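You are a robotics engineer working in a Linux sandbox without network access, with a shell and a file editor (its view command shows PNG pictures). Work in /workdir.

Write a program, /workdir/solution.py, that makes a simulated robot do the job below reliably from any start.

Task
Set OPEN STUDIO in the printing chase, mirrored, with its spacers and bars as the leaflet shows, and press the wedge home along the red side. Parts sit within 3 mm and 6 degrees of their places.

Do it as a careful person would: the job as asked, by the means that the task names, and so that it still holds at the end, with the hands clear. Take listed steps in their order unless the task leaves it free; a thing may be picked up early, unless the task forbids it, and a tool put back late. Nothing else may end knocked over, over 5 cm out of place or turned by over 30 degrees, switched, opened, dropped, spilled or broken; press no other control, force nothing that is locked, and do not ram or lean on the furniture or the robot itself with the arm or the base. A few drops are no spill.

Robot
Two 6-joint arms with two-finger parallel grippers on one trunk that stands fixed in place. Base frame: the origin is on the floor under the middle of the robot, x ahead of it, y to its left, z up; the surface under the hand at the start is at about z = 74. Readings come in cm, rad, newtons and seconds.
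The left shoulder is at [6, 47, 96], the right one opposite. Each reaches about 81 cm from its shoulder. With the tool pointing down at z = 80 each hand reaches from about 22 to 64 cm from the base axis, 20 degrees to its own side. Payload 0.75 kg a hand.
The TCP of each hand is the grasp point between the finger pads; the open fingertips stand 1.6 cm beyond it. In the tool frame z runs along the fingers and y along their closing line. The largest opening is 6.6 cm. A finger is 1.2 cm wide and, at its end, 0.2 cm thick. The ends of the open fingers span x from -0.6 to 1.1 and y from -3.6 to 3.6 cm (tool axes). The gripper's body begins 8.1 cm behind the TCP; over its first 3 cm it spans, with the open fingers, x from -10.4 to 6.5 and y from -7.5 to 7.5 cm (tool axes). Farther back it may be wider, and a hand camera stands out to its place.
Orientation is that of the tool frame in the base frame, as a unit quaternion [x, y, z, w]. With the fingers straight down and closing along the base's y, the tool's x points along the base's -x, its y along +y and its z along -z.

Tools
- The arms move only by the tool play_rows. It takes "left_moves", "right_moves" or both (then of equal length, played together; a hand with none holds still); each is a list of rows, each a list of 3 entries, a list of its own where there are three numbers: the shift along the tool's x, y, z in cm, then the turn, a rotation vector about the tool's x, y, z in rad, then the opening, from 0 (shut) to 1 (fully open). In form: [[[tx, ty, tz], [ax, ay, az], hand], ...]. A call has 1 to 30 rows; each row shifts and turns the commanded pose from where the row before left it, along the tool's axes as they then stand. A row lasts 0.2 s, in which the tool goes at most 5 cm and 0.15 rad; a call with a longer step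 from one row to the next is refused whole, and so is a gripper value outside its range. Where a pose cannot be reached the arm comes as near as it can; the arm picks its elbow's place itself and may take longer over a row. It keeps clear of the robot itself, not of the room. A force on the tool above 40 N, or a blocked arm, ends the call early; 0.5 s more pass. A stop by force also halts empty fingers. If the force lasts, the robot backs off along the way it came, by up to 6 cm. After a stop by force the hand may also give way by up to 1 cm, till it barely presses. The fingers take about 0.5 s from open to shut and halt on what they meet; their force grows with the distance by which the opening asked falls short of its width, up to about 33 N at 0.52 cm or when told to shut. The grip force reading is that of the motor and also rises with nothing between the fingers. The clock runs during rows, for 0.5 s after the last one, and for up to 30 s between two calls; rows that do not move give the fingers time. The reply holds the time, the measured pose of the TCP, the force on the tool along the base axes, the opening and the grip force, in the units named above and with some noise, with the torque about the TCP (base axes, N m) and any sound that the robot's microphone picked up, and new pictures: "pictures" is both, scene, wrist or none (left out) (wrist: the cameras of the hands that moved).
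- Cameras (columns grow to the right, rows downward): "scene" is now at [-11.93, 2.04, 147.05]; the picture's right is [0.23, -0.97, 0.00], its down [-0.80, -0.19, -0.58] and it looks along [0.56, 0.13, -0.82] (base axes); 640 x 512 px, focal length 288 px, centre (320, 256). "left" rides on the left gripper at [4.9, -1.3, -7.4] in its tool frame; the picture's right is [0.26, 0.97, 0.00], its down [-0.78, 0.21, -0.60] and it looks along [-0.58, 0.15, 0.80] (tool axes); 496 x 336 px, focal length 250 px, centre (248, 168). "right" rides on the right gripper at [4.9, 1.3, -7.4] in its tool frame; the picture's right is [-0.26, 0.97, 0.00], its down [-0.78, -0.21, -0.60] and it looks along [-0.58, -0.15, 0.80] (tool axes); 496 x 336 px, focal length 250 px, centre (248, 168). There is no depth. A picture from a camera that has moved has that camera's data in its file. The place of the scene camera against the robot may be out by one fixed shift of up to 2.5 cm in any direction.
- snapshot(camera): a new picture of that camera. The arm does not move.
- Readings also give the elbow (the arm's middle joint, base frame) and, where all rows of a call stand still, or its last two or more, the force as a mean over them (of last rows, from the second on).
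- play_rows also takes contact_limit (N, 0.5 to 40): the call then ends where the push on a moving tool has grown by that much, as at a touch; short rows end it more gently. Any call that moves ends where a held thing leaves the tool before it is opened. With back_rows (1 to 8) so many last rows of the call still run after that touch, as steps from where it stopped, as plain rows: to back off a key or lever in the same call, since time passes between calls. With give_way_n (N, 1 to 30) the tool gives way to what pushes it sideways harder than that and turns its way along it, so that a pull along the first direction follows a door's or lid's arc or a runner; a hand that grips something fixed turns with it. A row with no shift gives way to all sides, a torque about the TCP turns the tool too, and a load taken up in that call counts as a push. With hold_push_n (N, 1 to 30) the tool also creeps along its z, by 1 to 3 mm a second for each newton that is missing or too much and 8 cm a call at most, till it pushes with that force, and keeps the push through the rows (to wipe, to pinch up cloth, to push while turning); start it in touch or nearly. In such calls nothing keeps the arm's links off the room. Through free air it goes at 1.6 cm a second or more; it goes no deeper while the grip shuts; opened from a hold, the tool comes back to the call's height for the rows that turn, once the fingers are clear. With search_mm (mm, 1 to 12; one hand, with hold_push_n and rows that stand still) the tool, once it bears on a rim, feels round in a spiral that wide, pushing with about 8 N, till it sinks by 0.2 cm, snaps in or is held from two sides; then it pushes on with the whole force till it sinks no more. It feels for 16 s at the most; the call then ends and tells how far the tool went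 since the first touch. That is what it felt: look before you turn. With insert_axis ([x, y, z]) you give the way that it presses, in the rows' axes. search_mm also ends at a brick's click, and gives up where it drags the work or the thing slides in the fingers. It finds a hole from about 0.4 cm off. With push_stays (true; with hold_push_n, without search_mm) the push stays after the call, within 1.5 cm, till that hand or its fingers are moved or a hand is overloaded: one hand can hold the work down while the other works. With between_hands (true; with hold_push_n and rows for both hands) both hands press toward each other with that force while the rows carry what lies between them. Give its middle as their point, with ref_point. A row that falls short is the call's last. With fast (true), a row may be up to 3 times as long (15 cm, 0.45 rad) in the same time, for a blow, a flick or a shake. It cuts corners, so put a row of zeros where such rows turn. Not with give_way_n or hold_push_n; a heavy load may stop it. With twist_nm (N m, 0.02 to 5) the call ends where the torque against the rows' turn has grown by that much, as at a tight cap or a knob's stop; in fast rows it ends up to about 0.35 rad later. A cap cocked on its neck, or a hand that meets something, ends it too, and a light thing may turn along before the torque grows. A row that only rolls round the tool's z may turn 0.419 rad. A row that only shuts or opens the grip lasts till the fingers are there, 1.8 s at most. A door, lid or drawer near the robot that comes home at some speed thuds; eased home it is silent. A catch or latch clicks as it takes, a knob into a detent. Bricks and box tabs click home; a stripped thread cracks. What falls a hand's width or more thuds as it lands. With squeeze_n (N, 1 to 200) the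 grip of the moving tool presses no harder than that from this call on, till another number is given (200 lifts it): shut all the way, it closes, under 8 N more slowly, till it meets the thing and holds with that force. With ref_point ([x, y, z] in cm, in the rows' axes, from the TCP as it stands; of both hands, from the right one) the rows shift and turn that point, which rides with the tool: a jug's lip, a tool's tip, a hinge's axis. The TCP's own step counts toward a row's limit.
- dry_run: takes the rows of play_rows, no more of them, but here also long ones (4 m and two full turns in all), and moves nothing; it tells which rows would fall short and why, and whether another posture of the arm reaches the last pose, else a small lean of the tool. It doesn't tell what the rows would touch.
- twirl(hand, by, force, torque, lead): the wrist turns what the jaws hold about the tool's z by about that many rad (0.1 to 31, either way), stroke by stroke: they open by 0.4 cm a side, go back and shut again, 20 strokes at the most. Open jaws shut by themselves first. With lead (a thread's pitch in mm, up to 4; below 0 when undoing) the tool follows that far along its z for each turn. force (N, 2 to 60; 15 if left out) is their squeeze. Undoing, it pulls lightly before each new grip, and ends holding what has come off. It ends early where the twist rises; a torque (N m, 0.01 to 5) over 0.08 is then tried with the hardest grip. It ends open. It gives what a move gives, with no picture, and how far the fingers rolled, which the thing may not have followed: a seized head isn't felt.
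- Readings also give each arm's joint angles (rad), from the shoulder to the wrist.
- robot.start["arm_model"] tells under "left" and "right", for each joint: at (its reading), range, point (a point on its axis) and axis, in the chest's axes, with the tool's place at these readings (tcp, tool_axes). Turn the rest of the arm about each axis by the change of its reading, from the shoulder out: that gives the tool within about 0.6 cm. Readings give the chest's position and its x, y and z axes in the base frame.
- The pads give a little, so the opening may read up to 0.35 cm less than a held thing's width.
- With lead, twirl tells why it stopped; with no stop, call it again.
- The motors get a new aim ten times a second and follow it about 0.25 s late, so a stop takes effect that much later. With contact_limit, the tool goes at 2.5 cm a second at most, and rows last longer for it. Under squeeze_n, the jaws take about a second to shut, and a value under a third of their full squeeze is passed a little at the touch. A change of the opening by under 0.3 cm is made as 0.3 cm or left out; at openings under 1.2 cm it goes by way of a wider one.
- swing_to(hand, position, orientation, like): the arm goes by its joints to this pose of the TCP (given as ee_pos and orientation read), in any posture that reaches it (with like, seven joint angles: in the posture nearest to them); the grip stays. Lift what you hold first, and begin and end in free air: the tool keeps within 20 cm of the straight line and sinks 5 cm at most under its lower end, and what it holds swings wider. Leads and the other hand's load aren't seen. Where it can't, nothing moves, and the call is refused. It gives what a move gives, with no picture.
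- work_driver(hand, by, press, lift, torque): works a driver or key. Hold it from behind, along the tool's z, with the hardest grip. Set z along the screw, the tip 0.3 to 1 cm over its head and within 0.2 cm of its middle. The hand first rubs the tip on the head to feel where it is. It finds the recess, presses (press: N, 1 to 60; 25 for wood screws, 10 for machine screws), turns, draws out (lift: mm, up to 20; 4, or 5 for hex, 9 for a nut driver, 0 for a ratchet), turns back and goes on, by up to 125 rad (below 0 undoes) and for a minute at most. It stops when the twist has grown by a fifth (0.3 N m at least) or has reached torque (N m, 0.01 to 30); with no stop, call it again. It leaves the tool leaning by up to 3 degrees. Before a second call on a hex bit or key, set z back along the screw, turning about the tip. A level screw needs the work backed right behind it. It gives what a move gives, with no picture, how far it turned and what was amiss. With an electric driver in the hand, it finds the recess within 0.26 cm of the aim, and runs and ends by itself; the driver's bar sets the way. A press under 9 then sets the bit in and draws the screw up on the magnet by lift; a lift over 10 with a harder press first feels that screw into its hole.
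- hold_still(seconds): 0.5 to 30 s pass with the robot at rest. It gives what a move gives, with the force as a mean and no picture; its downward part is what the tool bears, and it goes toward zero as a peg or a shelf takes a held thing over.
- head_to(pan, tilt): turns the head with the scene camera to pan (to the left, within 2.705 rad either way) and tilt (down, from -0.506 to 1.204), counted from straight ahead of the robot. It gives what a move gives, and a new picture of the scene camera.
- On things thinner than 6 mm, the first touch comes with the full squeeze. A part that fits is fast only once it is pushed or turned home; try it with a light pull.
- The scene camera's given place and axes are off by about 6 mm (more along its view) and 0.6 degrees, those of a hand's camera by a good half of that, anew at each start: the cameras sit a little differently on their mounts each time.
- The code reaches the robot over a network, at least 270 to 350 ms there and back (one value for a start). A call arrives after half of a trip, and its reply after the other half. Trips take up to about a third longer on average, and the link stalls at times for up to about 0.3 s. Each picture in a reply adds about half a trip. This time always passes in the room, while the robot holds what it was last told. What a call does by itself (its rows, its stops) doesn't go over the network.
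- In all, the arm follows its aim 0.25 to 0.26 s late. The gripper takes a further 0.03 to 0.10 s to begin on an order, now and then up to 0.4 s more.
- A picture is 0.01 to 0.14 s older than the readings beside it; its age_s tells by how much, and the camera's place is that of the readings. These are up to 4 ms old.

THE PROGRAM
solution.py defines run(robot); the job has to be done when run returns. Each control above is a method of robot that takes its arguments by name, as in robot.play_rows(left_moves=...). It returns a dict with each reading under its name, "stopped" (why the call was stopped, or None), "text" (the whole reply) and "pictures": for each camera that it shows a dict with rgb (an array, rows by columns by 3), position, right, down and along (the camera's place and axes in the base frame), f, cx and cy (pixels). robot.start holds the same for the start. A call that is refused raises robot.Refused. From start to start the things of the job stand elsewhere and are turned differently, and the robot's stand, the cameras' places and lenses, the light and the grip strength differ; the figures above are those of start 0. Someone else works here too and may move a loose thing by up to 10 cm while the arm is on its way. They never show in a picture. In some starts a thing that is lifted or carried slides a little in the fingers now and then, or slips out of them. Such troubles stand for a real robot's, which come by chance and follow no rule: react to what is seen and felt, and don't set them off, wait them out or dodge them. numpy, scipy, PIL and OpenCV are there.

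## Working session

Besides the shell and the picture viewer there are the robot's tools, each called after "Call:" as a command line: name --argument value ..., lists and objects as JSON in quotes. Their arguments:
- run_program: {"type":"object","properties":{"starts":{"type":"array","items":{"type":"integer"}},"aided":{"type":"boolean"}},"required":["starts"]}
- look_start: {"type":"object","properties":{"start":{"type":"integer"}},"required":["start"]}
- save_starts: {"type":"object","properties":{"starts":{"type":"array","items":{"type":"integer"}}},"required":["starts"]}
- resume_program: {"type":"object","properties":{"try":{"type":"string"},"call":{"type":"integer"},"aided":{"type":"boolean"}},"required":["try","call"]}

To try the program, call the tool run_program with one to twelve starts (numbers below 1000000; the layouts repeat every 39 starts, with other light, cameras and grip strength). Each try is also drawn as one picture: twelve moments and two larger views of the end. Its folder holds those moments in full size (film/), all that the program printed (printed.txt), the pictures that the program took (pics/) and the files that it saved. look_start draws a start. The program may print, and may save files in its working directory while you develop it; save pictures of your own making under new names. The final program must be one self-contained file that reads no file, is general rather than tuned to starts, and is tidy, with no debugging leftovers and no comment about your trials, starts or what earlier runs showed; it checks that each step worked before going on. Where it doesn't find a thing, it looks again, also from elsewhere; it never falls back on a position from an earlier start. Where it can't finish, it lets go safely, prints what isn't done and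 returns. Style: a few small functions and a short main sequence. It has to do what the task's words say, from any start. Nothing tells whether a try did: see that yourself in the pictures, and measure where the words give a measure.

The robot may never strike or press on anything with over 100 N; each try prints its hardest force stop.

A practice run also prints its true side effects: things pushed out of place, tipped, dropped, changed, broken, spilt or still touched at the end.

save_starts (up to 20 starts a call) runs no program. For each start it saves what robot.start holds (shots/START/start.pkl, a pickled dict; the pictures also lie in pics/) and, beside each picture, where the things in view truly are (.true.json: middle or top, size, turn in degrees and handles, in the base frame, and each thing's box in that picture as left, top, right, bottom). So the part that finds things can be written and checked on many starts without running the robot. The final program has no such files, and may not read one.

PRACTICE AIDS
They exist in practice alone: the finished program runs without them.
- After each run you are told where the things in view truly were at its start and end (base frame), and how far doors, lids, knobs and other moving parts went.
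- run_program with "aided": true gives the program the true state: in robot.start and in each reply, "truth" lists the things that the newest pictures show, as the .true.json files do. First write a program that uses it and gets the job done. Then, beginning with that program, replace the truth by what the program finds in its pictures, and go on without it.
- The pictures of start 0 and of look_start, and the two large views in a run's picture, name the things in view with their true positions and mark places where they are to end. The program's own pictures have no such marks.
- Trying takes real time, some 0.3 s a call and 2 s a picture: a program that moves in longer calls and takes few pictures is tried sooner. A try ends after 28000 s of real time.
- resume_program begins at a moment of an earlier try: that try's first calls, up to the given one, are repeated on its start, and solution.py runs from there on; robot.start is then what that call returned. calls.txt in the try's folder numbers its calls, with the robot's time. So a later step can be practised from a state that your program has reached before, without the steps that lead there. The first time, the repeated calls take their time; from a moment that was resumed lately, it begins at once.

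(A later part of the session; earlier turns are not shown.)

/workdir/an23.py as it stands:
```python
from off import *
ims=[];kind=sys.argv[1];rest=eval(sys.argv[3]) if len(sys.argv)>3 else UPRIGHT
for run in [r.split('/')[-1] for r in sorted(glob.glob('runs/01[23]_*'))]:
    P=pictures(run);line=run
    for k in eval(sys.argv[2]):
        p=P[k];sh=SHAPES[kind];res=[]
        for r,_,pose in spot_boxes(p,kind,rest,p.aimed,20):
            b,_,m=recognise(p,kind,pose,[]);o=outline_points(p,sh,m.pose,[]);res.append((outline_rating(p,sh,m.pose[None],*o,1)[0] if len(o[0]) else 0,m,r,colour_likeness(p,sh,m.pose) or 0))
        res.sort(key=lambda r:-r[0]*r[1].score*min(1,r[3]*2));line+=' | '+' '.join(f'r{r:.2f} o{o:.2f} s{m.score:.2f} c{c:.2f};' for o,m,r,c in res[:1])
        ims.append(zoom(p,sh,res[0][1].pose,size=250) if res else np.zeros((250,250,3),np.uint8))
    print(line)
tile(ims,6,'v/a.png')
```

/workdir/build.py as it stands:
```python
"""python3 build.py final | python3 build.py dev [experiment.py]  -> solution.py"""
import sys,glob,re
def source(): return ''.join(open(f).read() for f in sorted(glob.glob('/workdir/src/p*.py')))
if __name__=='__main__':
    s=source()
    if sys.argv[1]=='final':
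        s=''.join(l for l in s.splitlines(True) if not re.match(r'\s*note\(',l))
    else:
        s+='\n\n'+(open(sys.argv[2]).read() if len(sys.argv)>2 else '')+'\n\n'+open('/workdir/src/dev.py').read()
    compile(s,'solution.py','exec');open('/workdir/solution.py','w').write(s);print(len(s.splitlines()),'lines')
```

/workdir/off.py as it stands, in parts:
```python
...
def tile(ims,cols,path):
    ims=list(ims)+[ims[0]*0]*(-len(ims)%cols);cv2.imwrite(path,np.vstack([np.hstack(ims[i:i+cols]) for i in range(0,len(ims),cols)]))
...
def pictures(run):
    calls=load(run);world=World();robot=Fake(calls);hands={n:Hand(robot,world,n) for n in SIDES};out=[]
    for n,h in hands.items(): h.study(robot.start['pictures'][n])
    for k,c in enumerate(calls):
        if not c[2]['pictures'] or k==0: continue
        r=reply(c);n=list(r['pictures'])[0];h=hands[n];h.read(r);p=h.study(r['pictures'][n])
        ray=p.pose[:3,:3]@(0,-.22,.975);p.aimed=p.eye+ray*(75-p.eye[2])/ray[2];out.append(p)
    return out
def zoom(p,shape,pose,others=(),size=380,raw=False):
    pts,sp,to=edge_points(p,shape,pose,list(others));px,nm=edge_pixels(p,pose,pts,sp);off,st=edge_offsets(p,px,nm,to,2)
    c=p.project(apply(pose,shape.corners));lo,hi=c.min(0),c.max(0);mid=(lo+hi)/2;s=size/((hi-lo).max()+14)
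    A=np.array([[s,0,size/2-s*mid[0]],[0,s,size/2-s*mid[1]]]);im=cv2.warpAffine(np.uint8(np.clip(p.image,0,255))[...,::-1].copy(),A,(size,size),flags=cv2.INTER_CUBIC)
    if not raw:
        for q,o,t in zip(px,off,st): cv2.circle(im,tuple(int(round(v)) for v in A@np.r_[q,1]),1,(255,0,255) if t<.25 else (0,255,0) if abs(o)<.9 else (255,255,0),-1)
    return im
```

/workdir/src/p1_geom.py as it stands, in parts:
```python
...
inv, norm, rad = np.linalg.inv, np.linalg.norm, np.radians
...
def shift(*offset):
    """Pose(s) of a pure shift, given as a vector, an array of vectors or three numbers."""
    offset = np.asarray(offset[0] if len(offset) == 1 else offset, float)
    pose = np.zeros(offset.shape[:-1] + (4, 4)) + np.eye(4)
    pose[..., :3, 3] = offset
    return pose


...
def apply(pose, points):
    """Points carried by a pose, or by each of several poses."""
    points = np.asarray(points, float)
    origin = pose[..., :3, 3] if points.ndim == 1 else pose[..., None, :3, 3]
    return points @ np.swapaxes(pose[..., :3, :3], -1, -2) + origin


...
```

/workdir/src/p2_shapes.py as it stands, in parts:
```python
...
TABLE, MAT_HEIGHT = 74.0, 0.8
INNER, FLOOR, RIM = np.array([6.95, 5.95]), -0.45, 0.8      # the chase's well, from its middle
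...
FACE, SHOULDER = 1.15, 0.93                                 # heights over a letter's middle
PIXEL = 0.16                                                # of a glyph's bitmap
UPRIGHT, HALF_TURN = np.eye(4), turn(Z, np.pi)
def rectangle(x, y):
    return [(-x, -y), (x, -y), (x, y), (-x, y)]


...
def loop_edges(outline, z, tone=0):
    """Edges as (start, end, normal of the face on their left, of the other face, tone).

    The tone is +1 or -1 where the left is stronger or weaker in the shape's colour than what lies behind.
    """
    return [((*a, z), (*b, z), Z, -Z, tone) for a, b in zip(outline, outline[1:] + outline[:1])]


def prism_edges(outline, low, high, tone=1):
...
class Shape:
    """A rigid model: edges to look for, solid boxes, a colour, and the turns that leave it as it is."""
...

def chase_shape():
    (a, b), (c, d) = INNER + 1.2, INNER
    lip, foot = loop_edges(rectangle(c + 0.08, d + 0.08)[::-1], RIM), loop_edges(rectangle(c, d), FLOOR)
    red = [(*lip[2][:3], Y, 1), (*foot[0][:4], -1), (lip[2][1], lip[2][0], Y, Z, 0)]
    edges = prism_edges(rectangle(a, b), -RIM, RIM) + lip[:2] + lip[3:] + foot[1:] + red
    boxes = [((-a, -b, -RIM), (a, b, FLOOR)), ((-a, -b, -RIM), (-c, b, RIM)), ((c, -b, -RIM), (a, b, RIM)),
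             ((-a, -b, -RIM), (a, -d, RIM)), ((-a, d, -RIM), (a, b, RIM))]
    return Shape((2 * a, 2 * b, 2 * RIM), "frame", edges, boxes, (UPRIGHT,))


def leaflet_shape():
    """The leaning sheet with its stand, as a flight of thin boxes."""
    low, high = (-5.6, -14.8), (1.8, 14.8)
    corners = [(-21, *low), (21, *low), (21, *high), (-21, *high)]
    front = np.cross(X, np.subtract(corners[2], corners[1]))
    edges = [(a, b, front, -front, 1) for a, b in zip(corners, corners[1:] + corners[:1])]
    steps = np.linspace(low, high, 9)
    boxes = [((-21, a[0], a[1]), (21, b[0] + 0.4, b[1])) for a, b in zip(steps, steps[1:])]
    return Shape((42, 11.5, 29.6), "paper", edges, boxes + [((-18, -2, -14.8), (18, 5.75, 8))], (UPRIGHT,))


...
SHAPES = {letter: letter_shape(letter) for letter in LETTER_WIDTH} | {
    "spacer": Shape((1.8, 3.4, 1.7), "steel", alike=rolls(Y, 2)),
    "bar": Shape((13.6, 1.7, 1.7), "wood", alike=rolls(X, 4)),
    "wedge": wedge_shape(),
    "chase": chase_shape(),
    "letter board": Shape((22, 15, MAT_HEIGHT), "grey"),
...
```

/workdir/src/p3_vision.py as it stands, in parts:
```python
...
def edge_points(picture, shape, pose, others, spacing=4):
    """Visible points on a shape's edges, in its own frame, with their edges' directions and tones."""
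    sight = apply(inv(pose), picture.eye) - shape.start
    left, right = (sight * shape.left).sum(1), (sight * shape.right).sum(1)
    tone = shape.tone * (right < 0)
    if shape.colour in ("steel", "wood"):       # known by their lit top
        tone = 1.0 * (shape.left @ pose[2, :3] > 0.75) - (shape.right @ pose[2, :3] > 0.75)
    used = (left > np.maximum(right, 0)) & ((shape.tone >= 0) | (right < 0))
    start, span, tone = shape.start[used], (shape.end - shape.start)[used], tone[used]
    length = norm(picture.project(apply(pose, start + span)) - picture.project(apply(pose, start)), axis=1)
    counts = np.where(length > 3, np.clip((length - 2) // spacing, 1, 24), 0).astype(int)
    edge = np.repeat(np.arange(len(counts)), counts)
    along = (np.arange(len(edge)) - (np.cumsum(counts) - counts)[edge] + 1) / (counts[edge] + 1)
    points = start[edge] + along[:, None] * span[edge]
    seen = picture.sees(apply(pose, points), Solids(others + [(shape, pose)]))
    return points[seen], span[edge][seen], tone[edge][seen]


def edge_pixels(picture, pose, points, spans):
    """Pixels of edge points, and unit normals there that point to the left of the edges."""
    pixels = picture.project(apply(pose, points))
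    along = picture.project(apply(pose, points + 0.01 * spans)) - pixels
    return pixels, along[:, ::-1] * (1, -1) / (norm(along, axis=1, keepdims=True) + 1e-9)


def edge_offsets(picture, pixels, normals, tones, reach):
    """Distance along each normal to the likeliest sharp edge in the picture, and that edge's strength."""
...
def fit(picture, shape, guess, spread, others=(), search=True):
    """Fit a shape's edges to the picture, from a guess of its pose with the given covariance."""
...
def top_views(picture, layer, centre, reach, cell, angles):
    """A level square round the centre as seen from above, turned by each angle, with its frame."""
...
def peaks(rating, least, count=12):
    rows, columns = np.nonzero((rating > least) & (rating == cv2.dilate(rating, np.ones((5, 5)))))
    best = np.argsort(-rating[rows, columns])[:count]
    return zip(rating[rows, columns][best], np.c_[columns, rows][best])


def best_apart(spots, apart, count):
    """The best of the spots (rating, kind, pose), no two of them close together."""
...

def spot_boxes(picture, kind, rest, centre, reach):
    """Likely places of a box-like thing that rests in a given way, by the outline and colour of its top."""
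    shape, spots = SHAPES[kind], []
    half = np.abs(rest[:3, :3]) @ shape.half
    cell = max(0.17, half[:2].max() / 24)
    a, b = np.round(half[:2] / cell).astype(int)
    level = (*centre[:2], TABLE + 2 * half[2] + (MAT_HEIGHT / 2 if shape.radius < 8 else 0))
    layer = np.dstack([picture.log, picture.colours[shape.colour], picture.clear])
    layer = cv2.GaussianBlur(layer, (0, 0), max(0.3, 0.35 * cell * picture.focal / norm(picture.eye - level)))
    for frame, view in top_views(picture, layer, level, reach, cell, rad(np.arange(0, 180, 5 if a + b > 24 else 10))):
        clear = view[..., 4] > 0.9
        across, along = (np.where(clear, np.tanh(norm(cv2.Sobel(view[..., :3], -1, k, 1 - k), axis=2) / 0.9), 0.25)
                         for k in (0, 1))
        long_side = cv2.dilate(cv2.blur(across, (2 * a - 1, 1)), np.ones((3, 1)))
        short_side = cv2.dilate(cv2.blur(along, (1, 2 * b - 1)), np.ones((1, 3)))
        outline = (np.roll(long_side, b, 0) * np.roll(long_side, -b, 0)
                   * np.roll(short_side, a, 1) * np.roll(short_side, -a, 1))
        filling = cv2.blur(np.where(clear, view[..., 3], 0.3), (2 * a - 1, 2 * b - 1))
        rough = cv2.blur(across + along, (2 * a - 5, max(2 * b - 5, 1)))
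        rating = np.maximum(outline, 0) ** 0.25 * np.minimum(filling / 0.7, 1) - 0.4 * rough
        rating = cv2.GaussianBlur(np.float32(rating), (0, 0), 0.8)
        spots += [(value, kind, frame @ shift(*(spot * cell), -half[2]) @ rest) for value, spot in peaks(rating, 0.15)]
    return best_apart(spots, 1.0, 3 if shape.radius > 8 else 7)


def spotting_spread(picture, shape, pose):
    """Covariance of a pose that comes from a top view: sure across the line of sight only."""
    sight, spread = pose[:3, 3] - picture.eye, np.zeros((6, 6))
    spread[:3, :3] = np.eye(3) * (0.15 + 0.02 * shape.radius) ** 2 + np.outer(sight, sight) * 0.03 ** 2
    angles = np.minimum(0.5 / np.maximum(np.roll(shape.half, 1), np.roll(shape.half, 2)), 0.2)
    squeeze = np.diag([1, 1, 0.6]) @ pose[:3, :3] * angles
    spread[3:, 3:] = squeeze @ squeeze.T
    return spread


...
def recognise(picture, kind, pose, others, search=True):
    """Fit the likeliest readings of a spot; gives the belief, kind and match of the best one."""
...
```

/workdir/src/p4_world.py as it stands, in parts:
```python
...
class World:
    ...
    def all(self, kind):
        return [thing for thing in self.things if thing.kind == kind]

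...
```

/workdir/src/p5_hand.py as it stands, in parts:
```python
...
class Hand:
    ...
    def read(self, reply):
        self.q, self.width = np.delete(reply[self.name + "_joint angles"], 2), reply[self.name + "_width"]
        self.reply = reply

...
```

View /workdir/v/a.png

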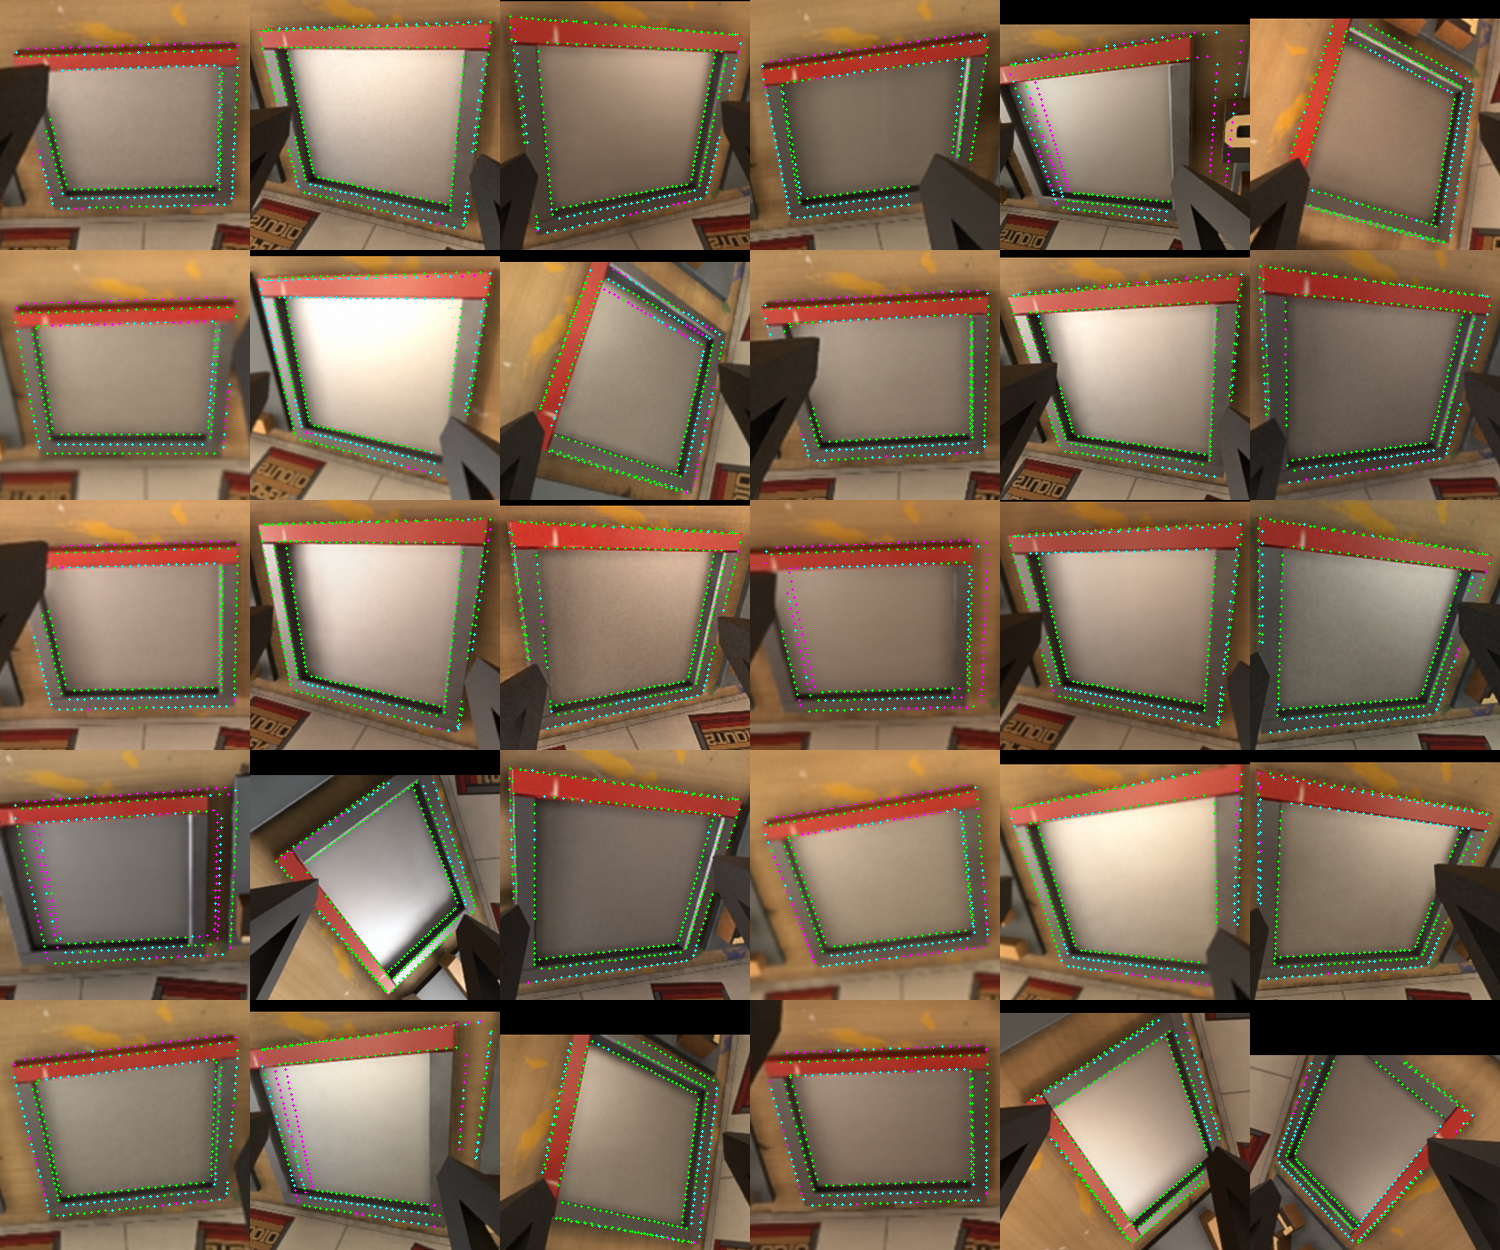

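```bash
cd /workdir; cat > an25.py <<'EOF'
from off import *
ims=[]
for run,k in (('013_start22',10),('013_start35',10)):
    p=pictures(run)[k];sh=SHAPES['chase'];res=[recognise(p,'chase',pose,[]) for r,_,pose in spot_boxes(p,'chase',UPRIGHT,p.aimed,20)];m=max(res,key=lambda r:r[2].score)[2]
    m=fit(p,sh,m.pose,np.diag([1,1,1,.1,.1,.1])**2,search=False)
    ims.append(zoom(p,sh,m.pose,size=760))
    pts,sp,to=edge_points(p,sh,m.pose,[]);px,nm=edge_pixels(p,m.pose,pts,sp);off,st=edge_offsets(p,px,nm,to*0,3)
    key=np.round(np.c_[pts*(np.abs(sp)<1e-6),np.sign(sp)],2)
    for u in np.unique(key,axis=0):
        i=(key==u).all(1)&(st>0)
        if i.sum()>4: print(u,i.sum(),f'{np.median(off[i]):.2f}px  st {st[i].mean():.2f}')
    print(apply(inv(m.pose),p.eye))
tile(ims,2,'v/a.png')
EOF
python3 an25.py
```

```text
[-8.15 -0.    0.8   0.   -1.    0.  ] 19 -0.15px  st 0.93
[-7.03  0.    0.8   0.    1.    0.  ] 24 0.11px  st 1.00
[-6.95  0.   -0.45  0.   -1.    0.  ] 24 0.17px  st 1.00
[-0.   -7.15 -0.8   1.    0.    0.  ] 24 0.51px  st 1.00
[-0.   -7.15  0.8   1.    0.    0.  ] 24 -0.04px  st 1.00
[ 0.   -6.03  0.8  -1.    0.    0.  ] 24 0.07px  st 1.00
[ 0.    5.95 -0.45 -1.    0.    0.  ] 24 0.05px  st 1.00
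[-0.    6.03  0.8   1.    0.    0.  ] 24 -2.07px  st 0.92
[-0.    7.15  0.8  -1.    0.    0.  ] 24 -0.06px  st 1.00
[ 7.03  0.    0.8   0.   -1.    0.  ] 18 0.40px  st 0.75
[ 8.15 -0.   -0.8   0.    1.    0.  ] 15 0.55px  st 1.00
[ 8.15 -0.    0.8   0.    1.    0.  ] 14 -0.16px  st 1.00
[ 9.86 -7.86 19.24]
[-8.15  0.    0.8   0.   -1.    0.  ] 19 -0.19px  st 0.98
[-7.03  0.    0.8   0.    1.    0.  ] 21 -0.32px  st 0.68
[-6.95  0.   -0.45  0.   -1.    0.  ] 7 -2.64px  st 0.33
[ 0.   -7.15 -0.8   1.    0.    0.  ] 23 0.32px  st 1.00
[-0.   -7.15  0.8   1.    0.    0.  ] 23 -0.43px  st 1.00
[ 0.   -6.03  0.8  -1.    0.    0.  ] 24 -0.13px  st 1.00
[ 0.    5.95 -0.45 -1.    0.    0.  ] 22 0.08px  st 1.00
[-0.    6.03  0.8   1.    0.    0.  ] 23 -0.04px  st 0.91
[-0.    7.15  0.8  -1.    0.    0.  ] 22 0.05px  st 1.00
[ 7.03 -0.    0.8   0.   -1.    0.  ] 12 0.04px  st 1.00
[ 8.15 -0.   -0.8   0.    1.    0.  ] 7 -0.82px  st 0.33
[8.15 0.   0.8  0.   1.   0.  ] 6 0.22px  st 0.31
[ 9.15 -7.95 20.01]
```

View /workdir/v/a.png

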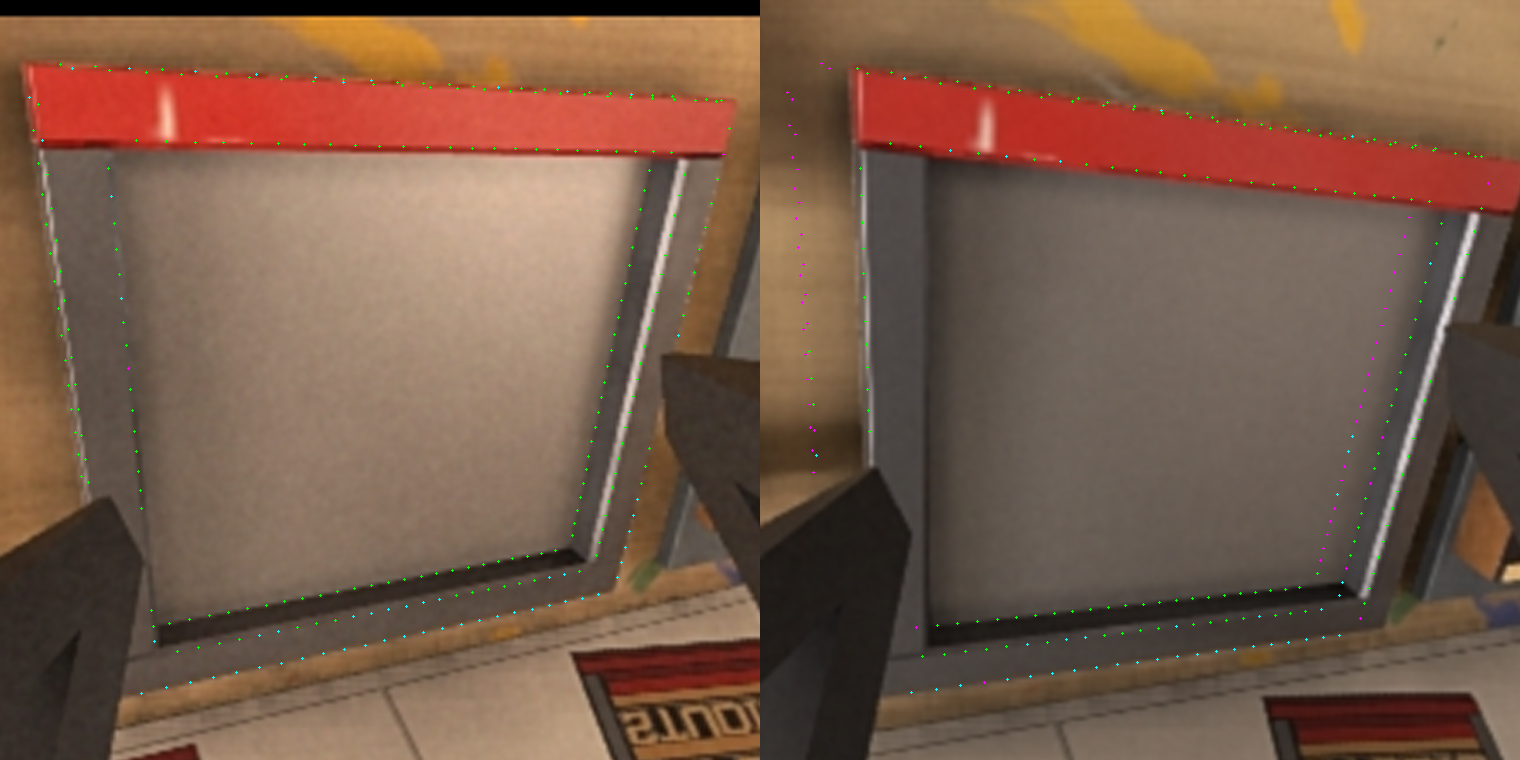

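```bash
cd /workdir
python3 - <<'EOF'
s=open('src/p2_shapes.py').read()
a=s.index('def chase_shape');b=s.index('def leaflet_shape')
s=s[:a]+'''def chase_shape():
    """A floor and four walls, chamfered inside; the red wall is at -y."""
    (a, b), (c, d), chamfer = INNER + 1.2, INNER, 0.2
    lip, foot = loop_edges(rectangle(c, d)[::-1], RIM - chamfer), loop_edges(rectangle(c, d), FLOOR)
    red = [(*lip[2][:3], Y, 1), (lip[2][1], lip[2][0], Y, Z, 0), (*foot[0][:4], -1)]
    edges = prism_edges(rectangle(a, b), -RIM, RIM) + lip[:2] + lip[3:] + foot[1:] + red
    boxes = [((-a, -b, -RIM), (a, b, FLOOR))]
    for c, d, top in ((c, d, RIM - chamfer), (c + chamfer, d + chamfer, RIM)):
        boxes += [((-a, -b, -RIM), (-c, b, top)), ((c, -b, -RIM), (a, b, top)),
                  ((-a, -b, -RIM), (a, -d, top)), ((-a, d, -RIM), (a, b, top))]
    return Shape((2 * a, 2 * b, 2 * RIM), "frame", edges, boxes, (UPRIGHT,))


'''+s[b:]
s=s.replace('''PIXEL = 0.16 ''','''LIT = ("steel", "wood")                                     # colours of things known by their bright top
PIXEL = 0.16 ''')
open('src/p2_shapes.py','w').write(s)
s=open('src/p3_vision.py').read()
s=s.replace('''    if shape.colour in ("steel", "wood"):       # known by their lit top
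''','''    if shape.colour in LIT:
''')
a=s.index('def spot_boxes');b=s.index('def spotting_spread')
s=s[:a]+'''def spot_boxes(picture, kind, rest, centre, reach):
    """Likely places of a box-like thing that rests in a given way, by the steps in its colour round its top."""
    shape, spots = SHAPES[kind], []
    half = np.abs(rest[:3, :3]) @ shape.half
    cell, colour = max(0.17, half[:2].max() / 24), "dark" if shape.glyph is not None else shape.colour
    a, b = np.round(half[:2] / cell).astype(int)
    level = (*centre[:2], TABLE + 2 * half[2] + (MAT_HEIGHT / 2 if shape.radius < 8 else 0))
    layer = np.dstack([picture.colours[colour], picture.clear])
    layer = cv2.GaussianBlur(layer, (0, 0), max(0.3, 0.6 * cell * picture.focal / norm(picture.eye - level)))
    slack = np.ones((2 * int((0.35 if colour in LIT else 0.75) / cell) + 1,) * 2)
    for frame, view in top_views(picture, layer, level, reach, cell, rad(np.arange(0, 180, 5 if a + b > 24 else 10))):
        clear, rating = view[..., 1] > 0.9, 0
        for axis, window, offset in ((0, (2 * a - 1, 1), b), (1, (1, 2 * b - 1), a)):
            for sign in (1, -1):
                steps = np.where(clear, np.tanh(sign * np.gradient(view[..., 0], axis=axis) / 0.18), 0.2)
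                rating += np.roll(cv2.dilate(cv2.blur(steps, window), slack), sign * offset, axis) / 4
        filling = cv2.blur(np.where(clear, view[..., 0], 0.25), (2 * a - 1, 2 * b - 1))
        rating = cv2.GaussianBlur(np.float32(rating * np.minimum(filling / 0.5, 1)), (0, 0), len(slack) / 3)
        spots += [(value, kind, frame @ shift(*(spot * cell), -half[2]) @ rest) for value, spot in peaks(rating, 0.25)]
    return best_apart(spots, 1.0, 3 if shape.radius > 8 else 6)


'''+s[b:]
s=s.replace("(0.15 + 0.02 * shape.radius) ** 2","(0.1 + 0.045 * shape.radius) ** 2")
open('src/p3_vision.py','w').write(s)
EOF
python3 an23.py chase 0,2,10; python3 an23.py "letter board" 1,3,6;  python3 an23.py "bar board" 8,9,11
```

```text
012_start0 | r0.83 o0.96 s0.93 c1.00; | r0.79 o0.76 s0.72 c0.55; | r0.70 o0.91 s0.92 c0.81;
012_start1 | r0.81 o0.97 s0.92 c0.97; | r0.71 o0.81 s0.78 c0.69; | r0.72 o0.94 s0.83 c1.00;
013_start16 | r0.78 o0.88 s0.81 c0.97; | r0.55 o0.25 s0.48 c0.41; | r0.76 o0.95 s0.89 c1.00;
013_start2 | r0.79 o0.97 s0.95 c0.96; | r0.71 o0.87 s0.81 c0.66; | r0.79 o0.95 s0.91 c0.97;
013_start22 | r0.80 o0.98 s0.94 c1.00; | r0.77 o0.78 s0.85 c0.65; | r0.75 o0.92 s0.92 c0.96;
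013_start25 | r0.82 o0.96 s0.90 c0.94; | r0.79 o0.73 s0.71 c0.63; | r0.68 o0.95 s0.94 c0.68;
013_start35 | r0.84 o0.98 s0.95 c0.97; | r0.71 o0.82 s0.79 c0.64; | r0.72 o0.95 s0.91 c0.98;
013_start4 | r0.92 o0.95 s0.94 c0.95; | r0.70 o0.63 s0.79 c0.55; | r0.65 o0.91 s0.86 c0.72;
013_start7 | r0.89 o0.96 s0.95 c0.96; | r0.74 o0.78 s0.82 c0.54; | r0.72 o0.93 s0.89 c0.94;
013_start9 | r0.84 o0.95 s0.95 c0.98; | r0.75 o0.66 s0.79 c0.46; | r0.67 o0.94 s0.92 c0.96;
012_start0 | r0.78 o0.70 s0.91 c0.54; | r0.74 o0.73 s0.92 c0.57; | r0.57 o0.74 s0.88 c0.64;
012_start1 | r0.44 o0.69 s0.70 c0.49; | r0.57 o0.63 s0.86 c0.56; | r0.36 o0.76 s0.90 c0.71;
013_start16 | r0.51 o0.64 s0.85 c0.49; | r0.47 o0.74 s0.82 c0.56; | r0.44 o0.62 s0.74 c0.58;
013_start2 | r0.65 o0.77 s0.92 c0.57; | r0.75 o0.84 s0.99 c0.59; | r0.53 o0.76 s0.91 c0.71;
013_start22 | r0.72 o0.76 s0.89 c0.54; | r0.71 o0.86 s0.99 c0.57; | r0.60 o0.79 s0.89 c0.69;
013_start25 | r0.65 o0.60 s0.83 c0.64; | r0.66 o0.71 s0.90 c0.59; | r0.49 o0.70 s0.79 c0.54;
013_start35 | r0.76 o0.72 s0.85 c0.67; | r0.52 o0.85 s0.88 c0.93; | r0.75 o0.47 s0.59 c0.52;
013_start4 | r0.43 o0.76 s0.68 c0.64; | r0.61 o0.68 s0.81 c0.46; | r0.50 o0.31 s0.47 c0.35;
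013_start7 | r0.71 o0.75 s0.93 c0.63; | r0.73 o0.79 s0.94 c0.62; | r0.55 o0.77 s0.84 c0.62;
013_start9 | r0.79 o0.89 s0.74 c0.88; | r0.73 o0.86 s0.95 c0.53; | r0.47 o0.82 s0.97 c0.59;
012_start0 | r0.71 o0.63 s0.75 c0.40; | r0.72 o0.67 s0.68 c0.44; | r0.48 o0.81 s0.82 c0.59;
012_start1 | r0.50 o0.64 s0.74 c0.45; | r0.48 o0.67 s0.73 c0.55; | r0.53 o0.81 s0.84 c0.54;
013_start16 | r0.58 o0.85 s0.76 c0.93; | r0.76 o0.70 s0.81 c0.69; | r0.51 o0.85 s0.86 c0.84;
013_start2 | r0.71 o0.78 s0.91 c0.66; | r0.78 o0.66 s0.68 c0.58; | r0.47 o0.81 s0.87 c0.65;
013_start22 | r0.52 o0.89 s0.80 c0.79; | r0.68 o0.57 s0.88 c0.42; | r0.61 o0.84 s0.94 c0.59;
013_start25 | r0.72 o0.88 s0.95 c0.56; | r0.87 o0.94 s0.96 c0.56; | r0.73 o0.92 s0.95 c0.63;
013_start35 | r0.56 o0.80 s0.81 c0.60; | r0.68 o0.72 s0.65 c0.83; | r0.44 o0.72 s0.79 c0.80;
013_start4 | r0.60 o0.66 s0.95 c0.46; | r0.56 o0.47 s0.74 c0.44; | r0.51 o0.77 s0.83 c0.59;
013_start7 | r0.60 o0.85 s0.67 c0.76; | r0.47 o0.55 s0.84 c0.45; | r0.57 o0.86 s0.85 c0.78;
013_start9 | r0.62 o0.68 s0.73 c0.57; | r0.73 o0.79 s0.70 c0.77; | r0.59 o0.73 s0.82 c0.65;
```

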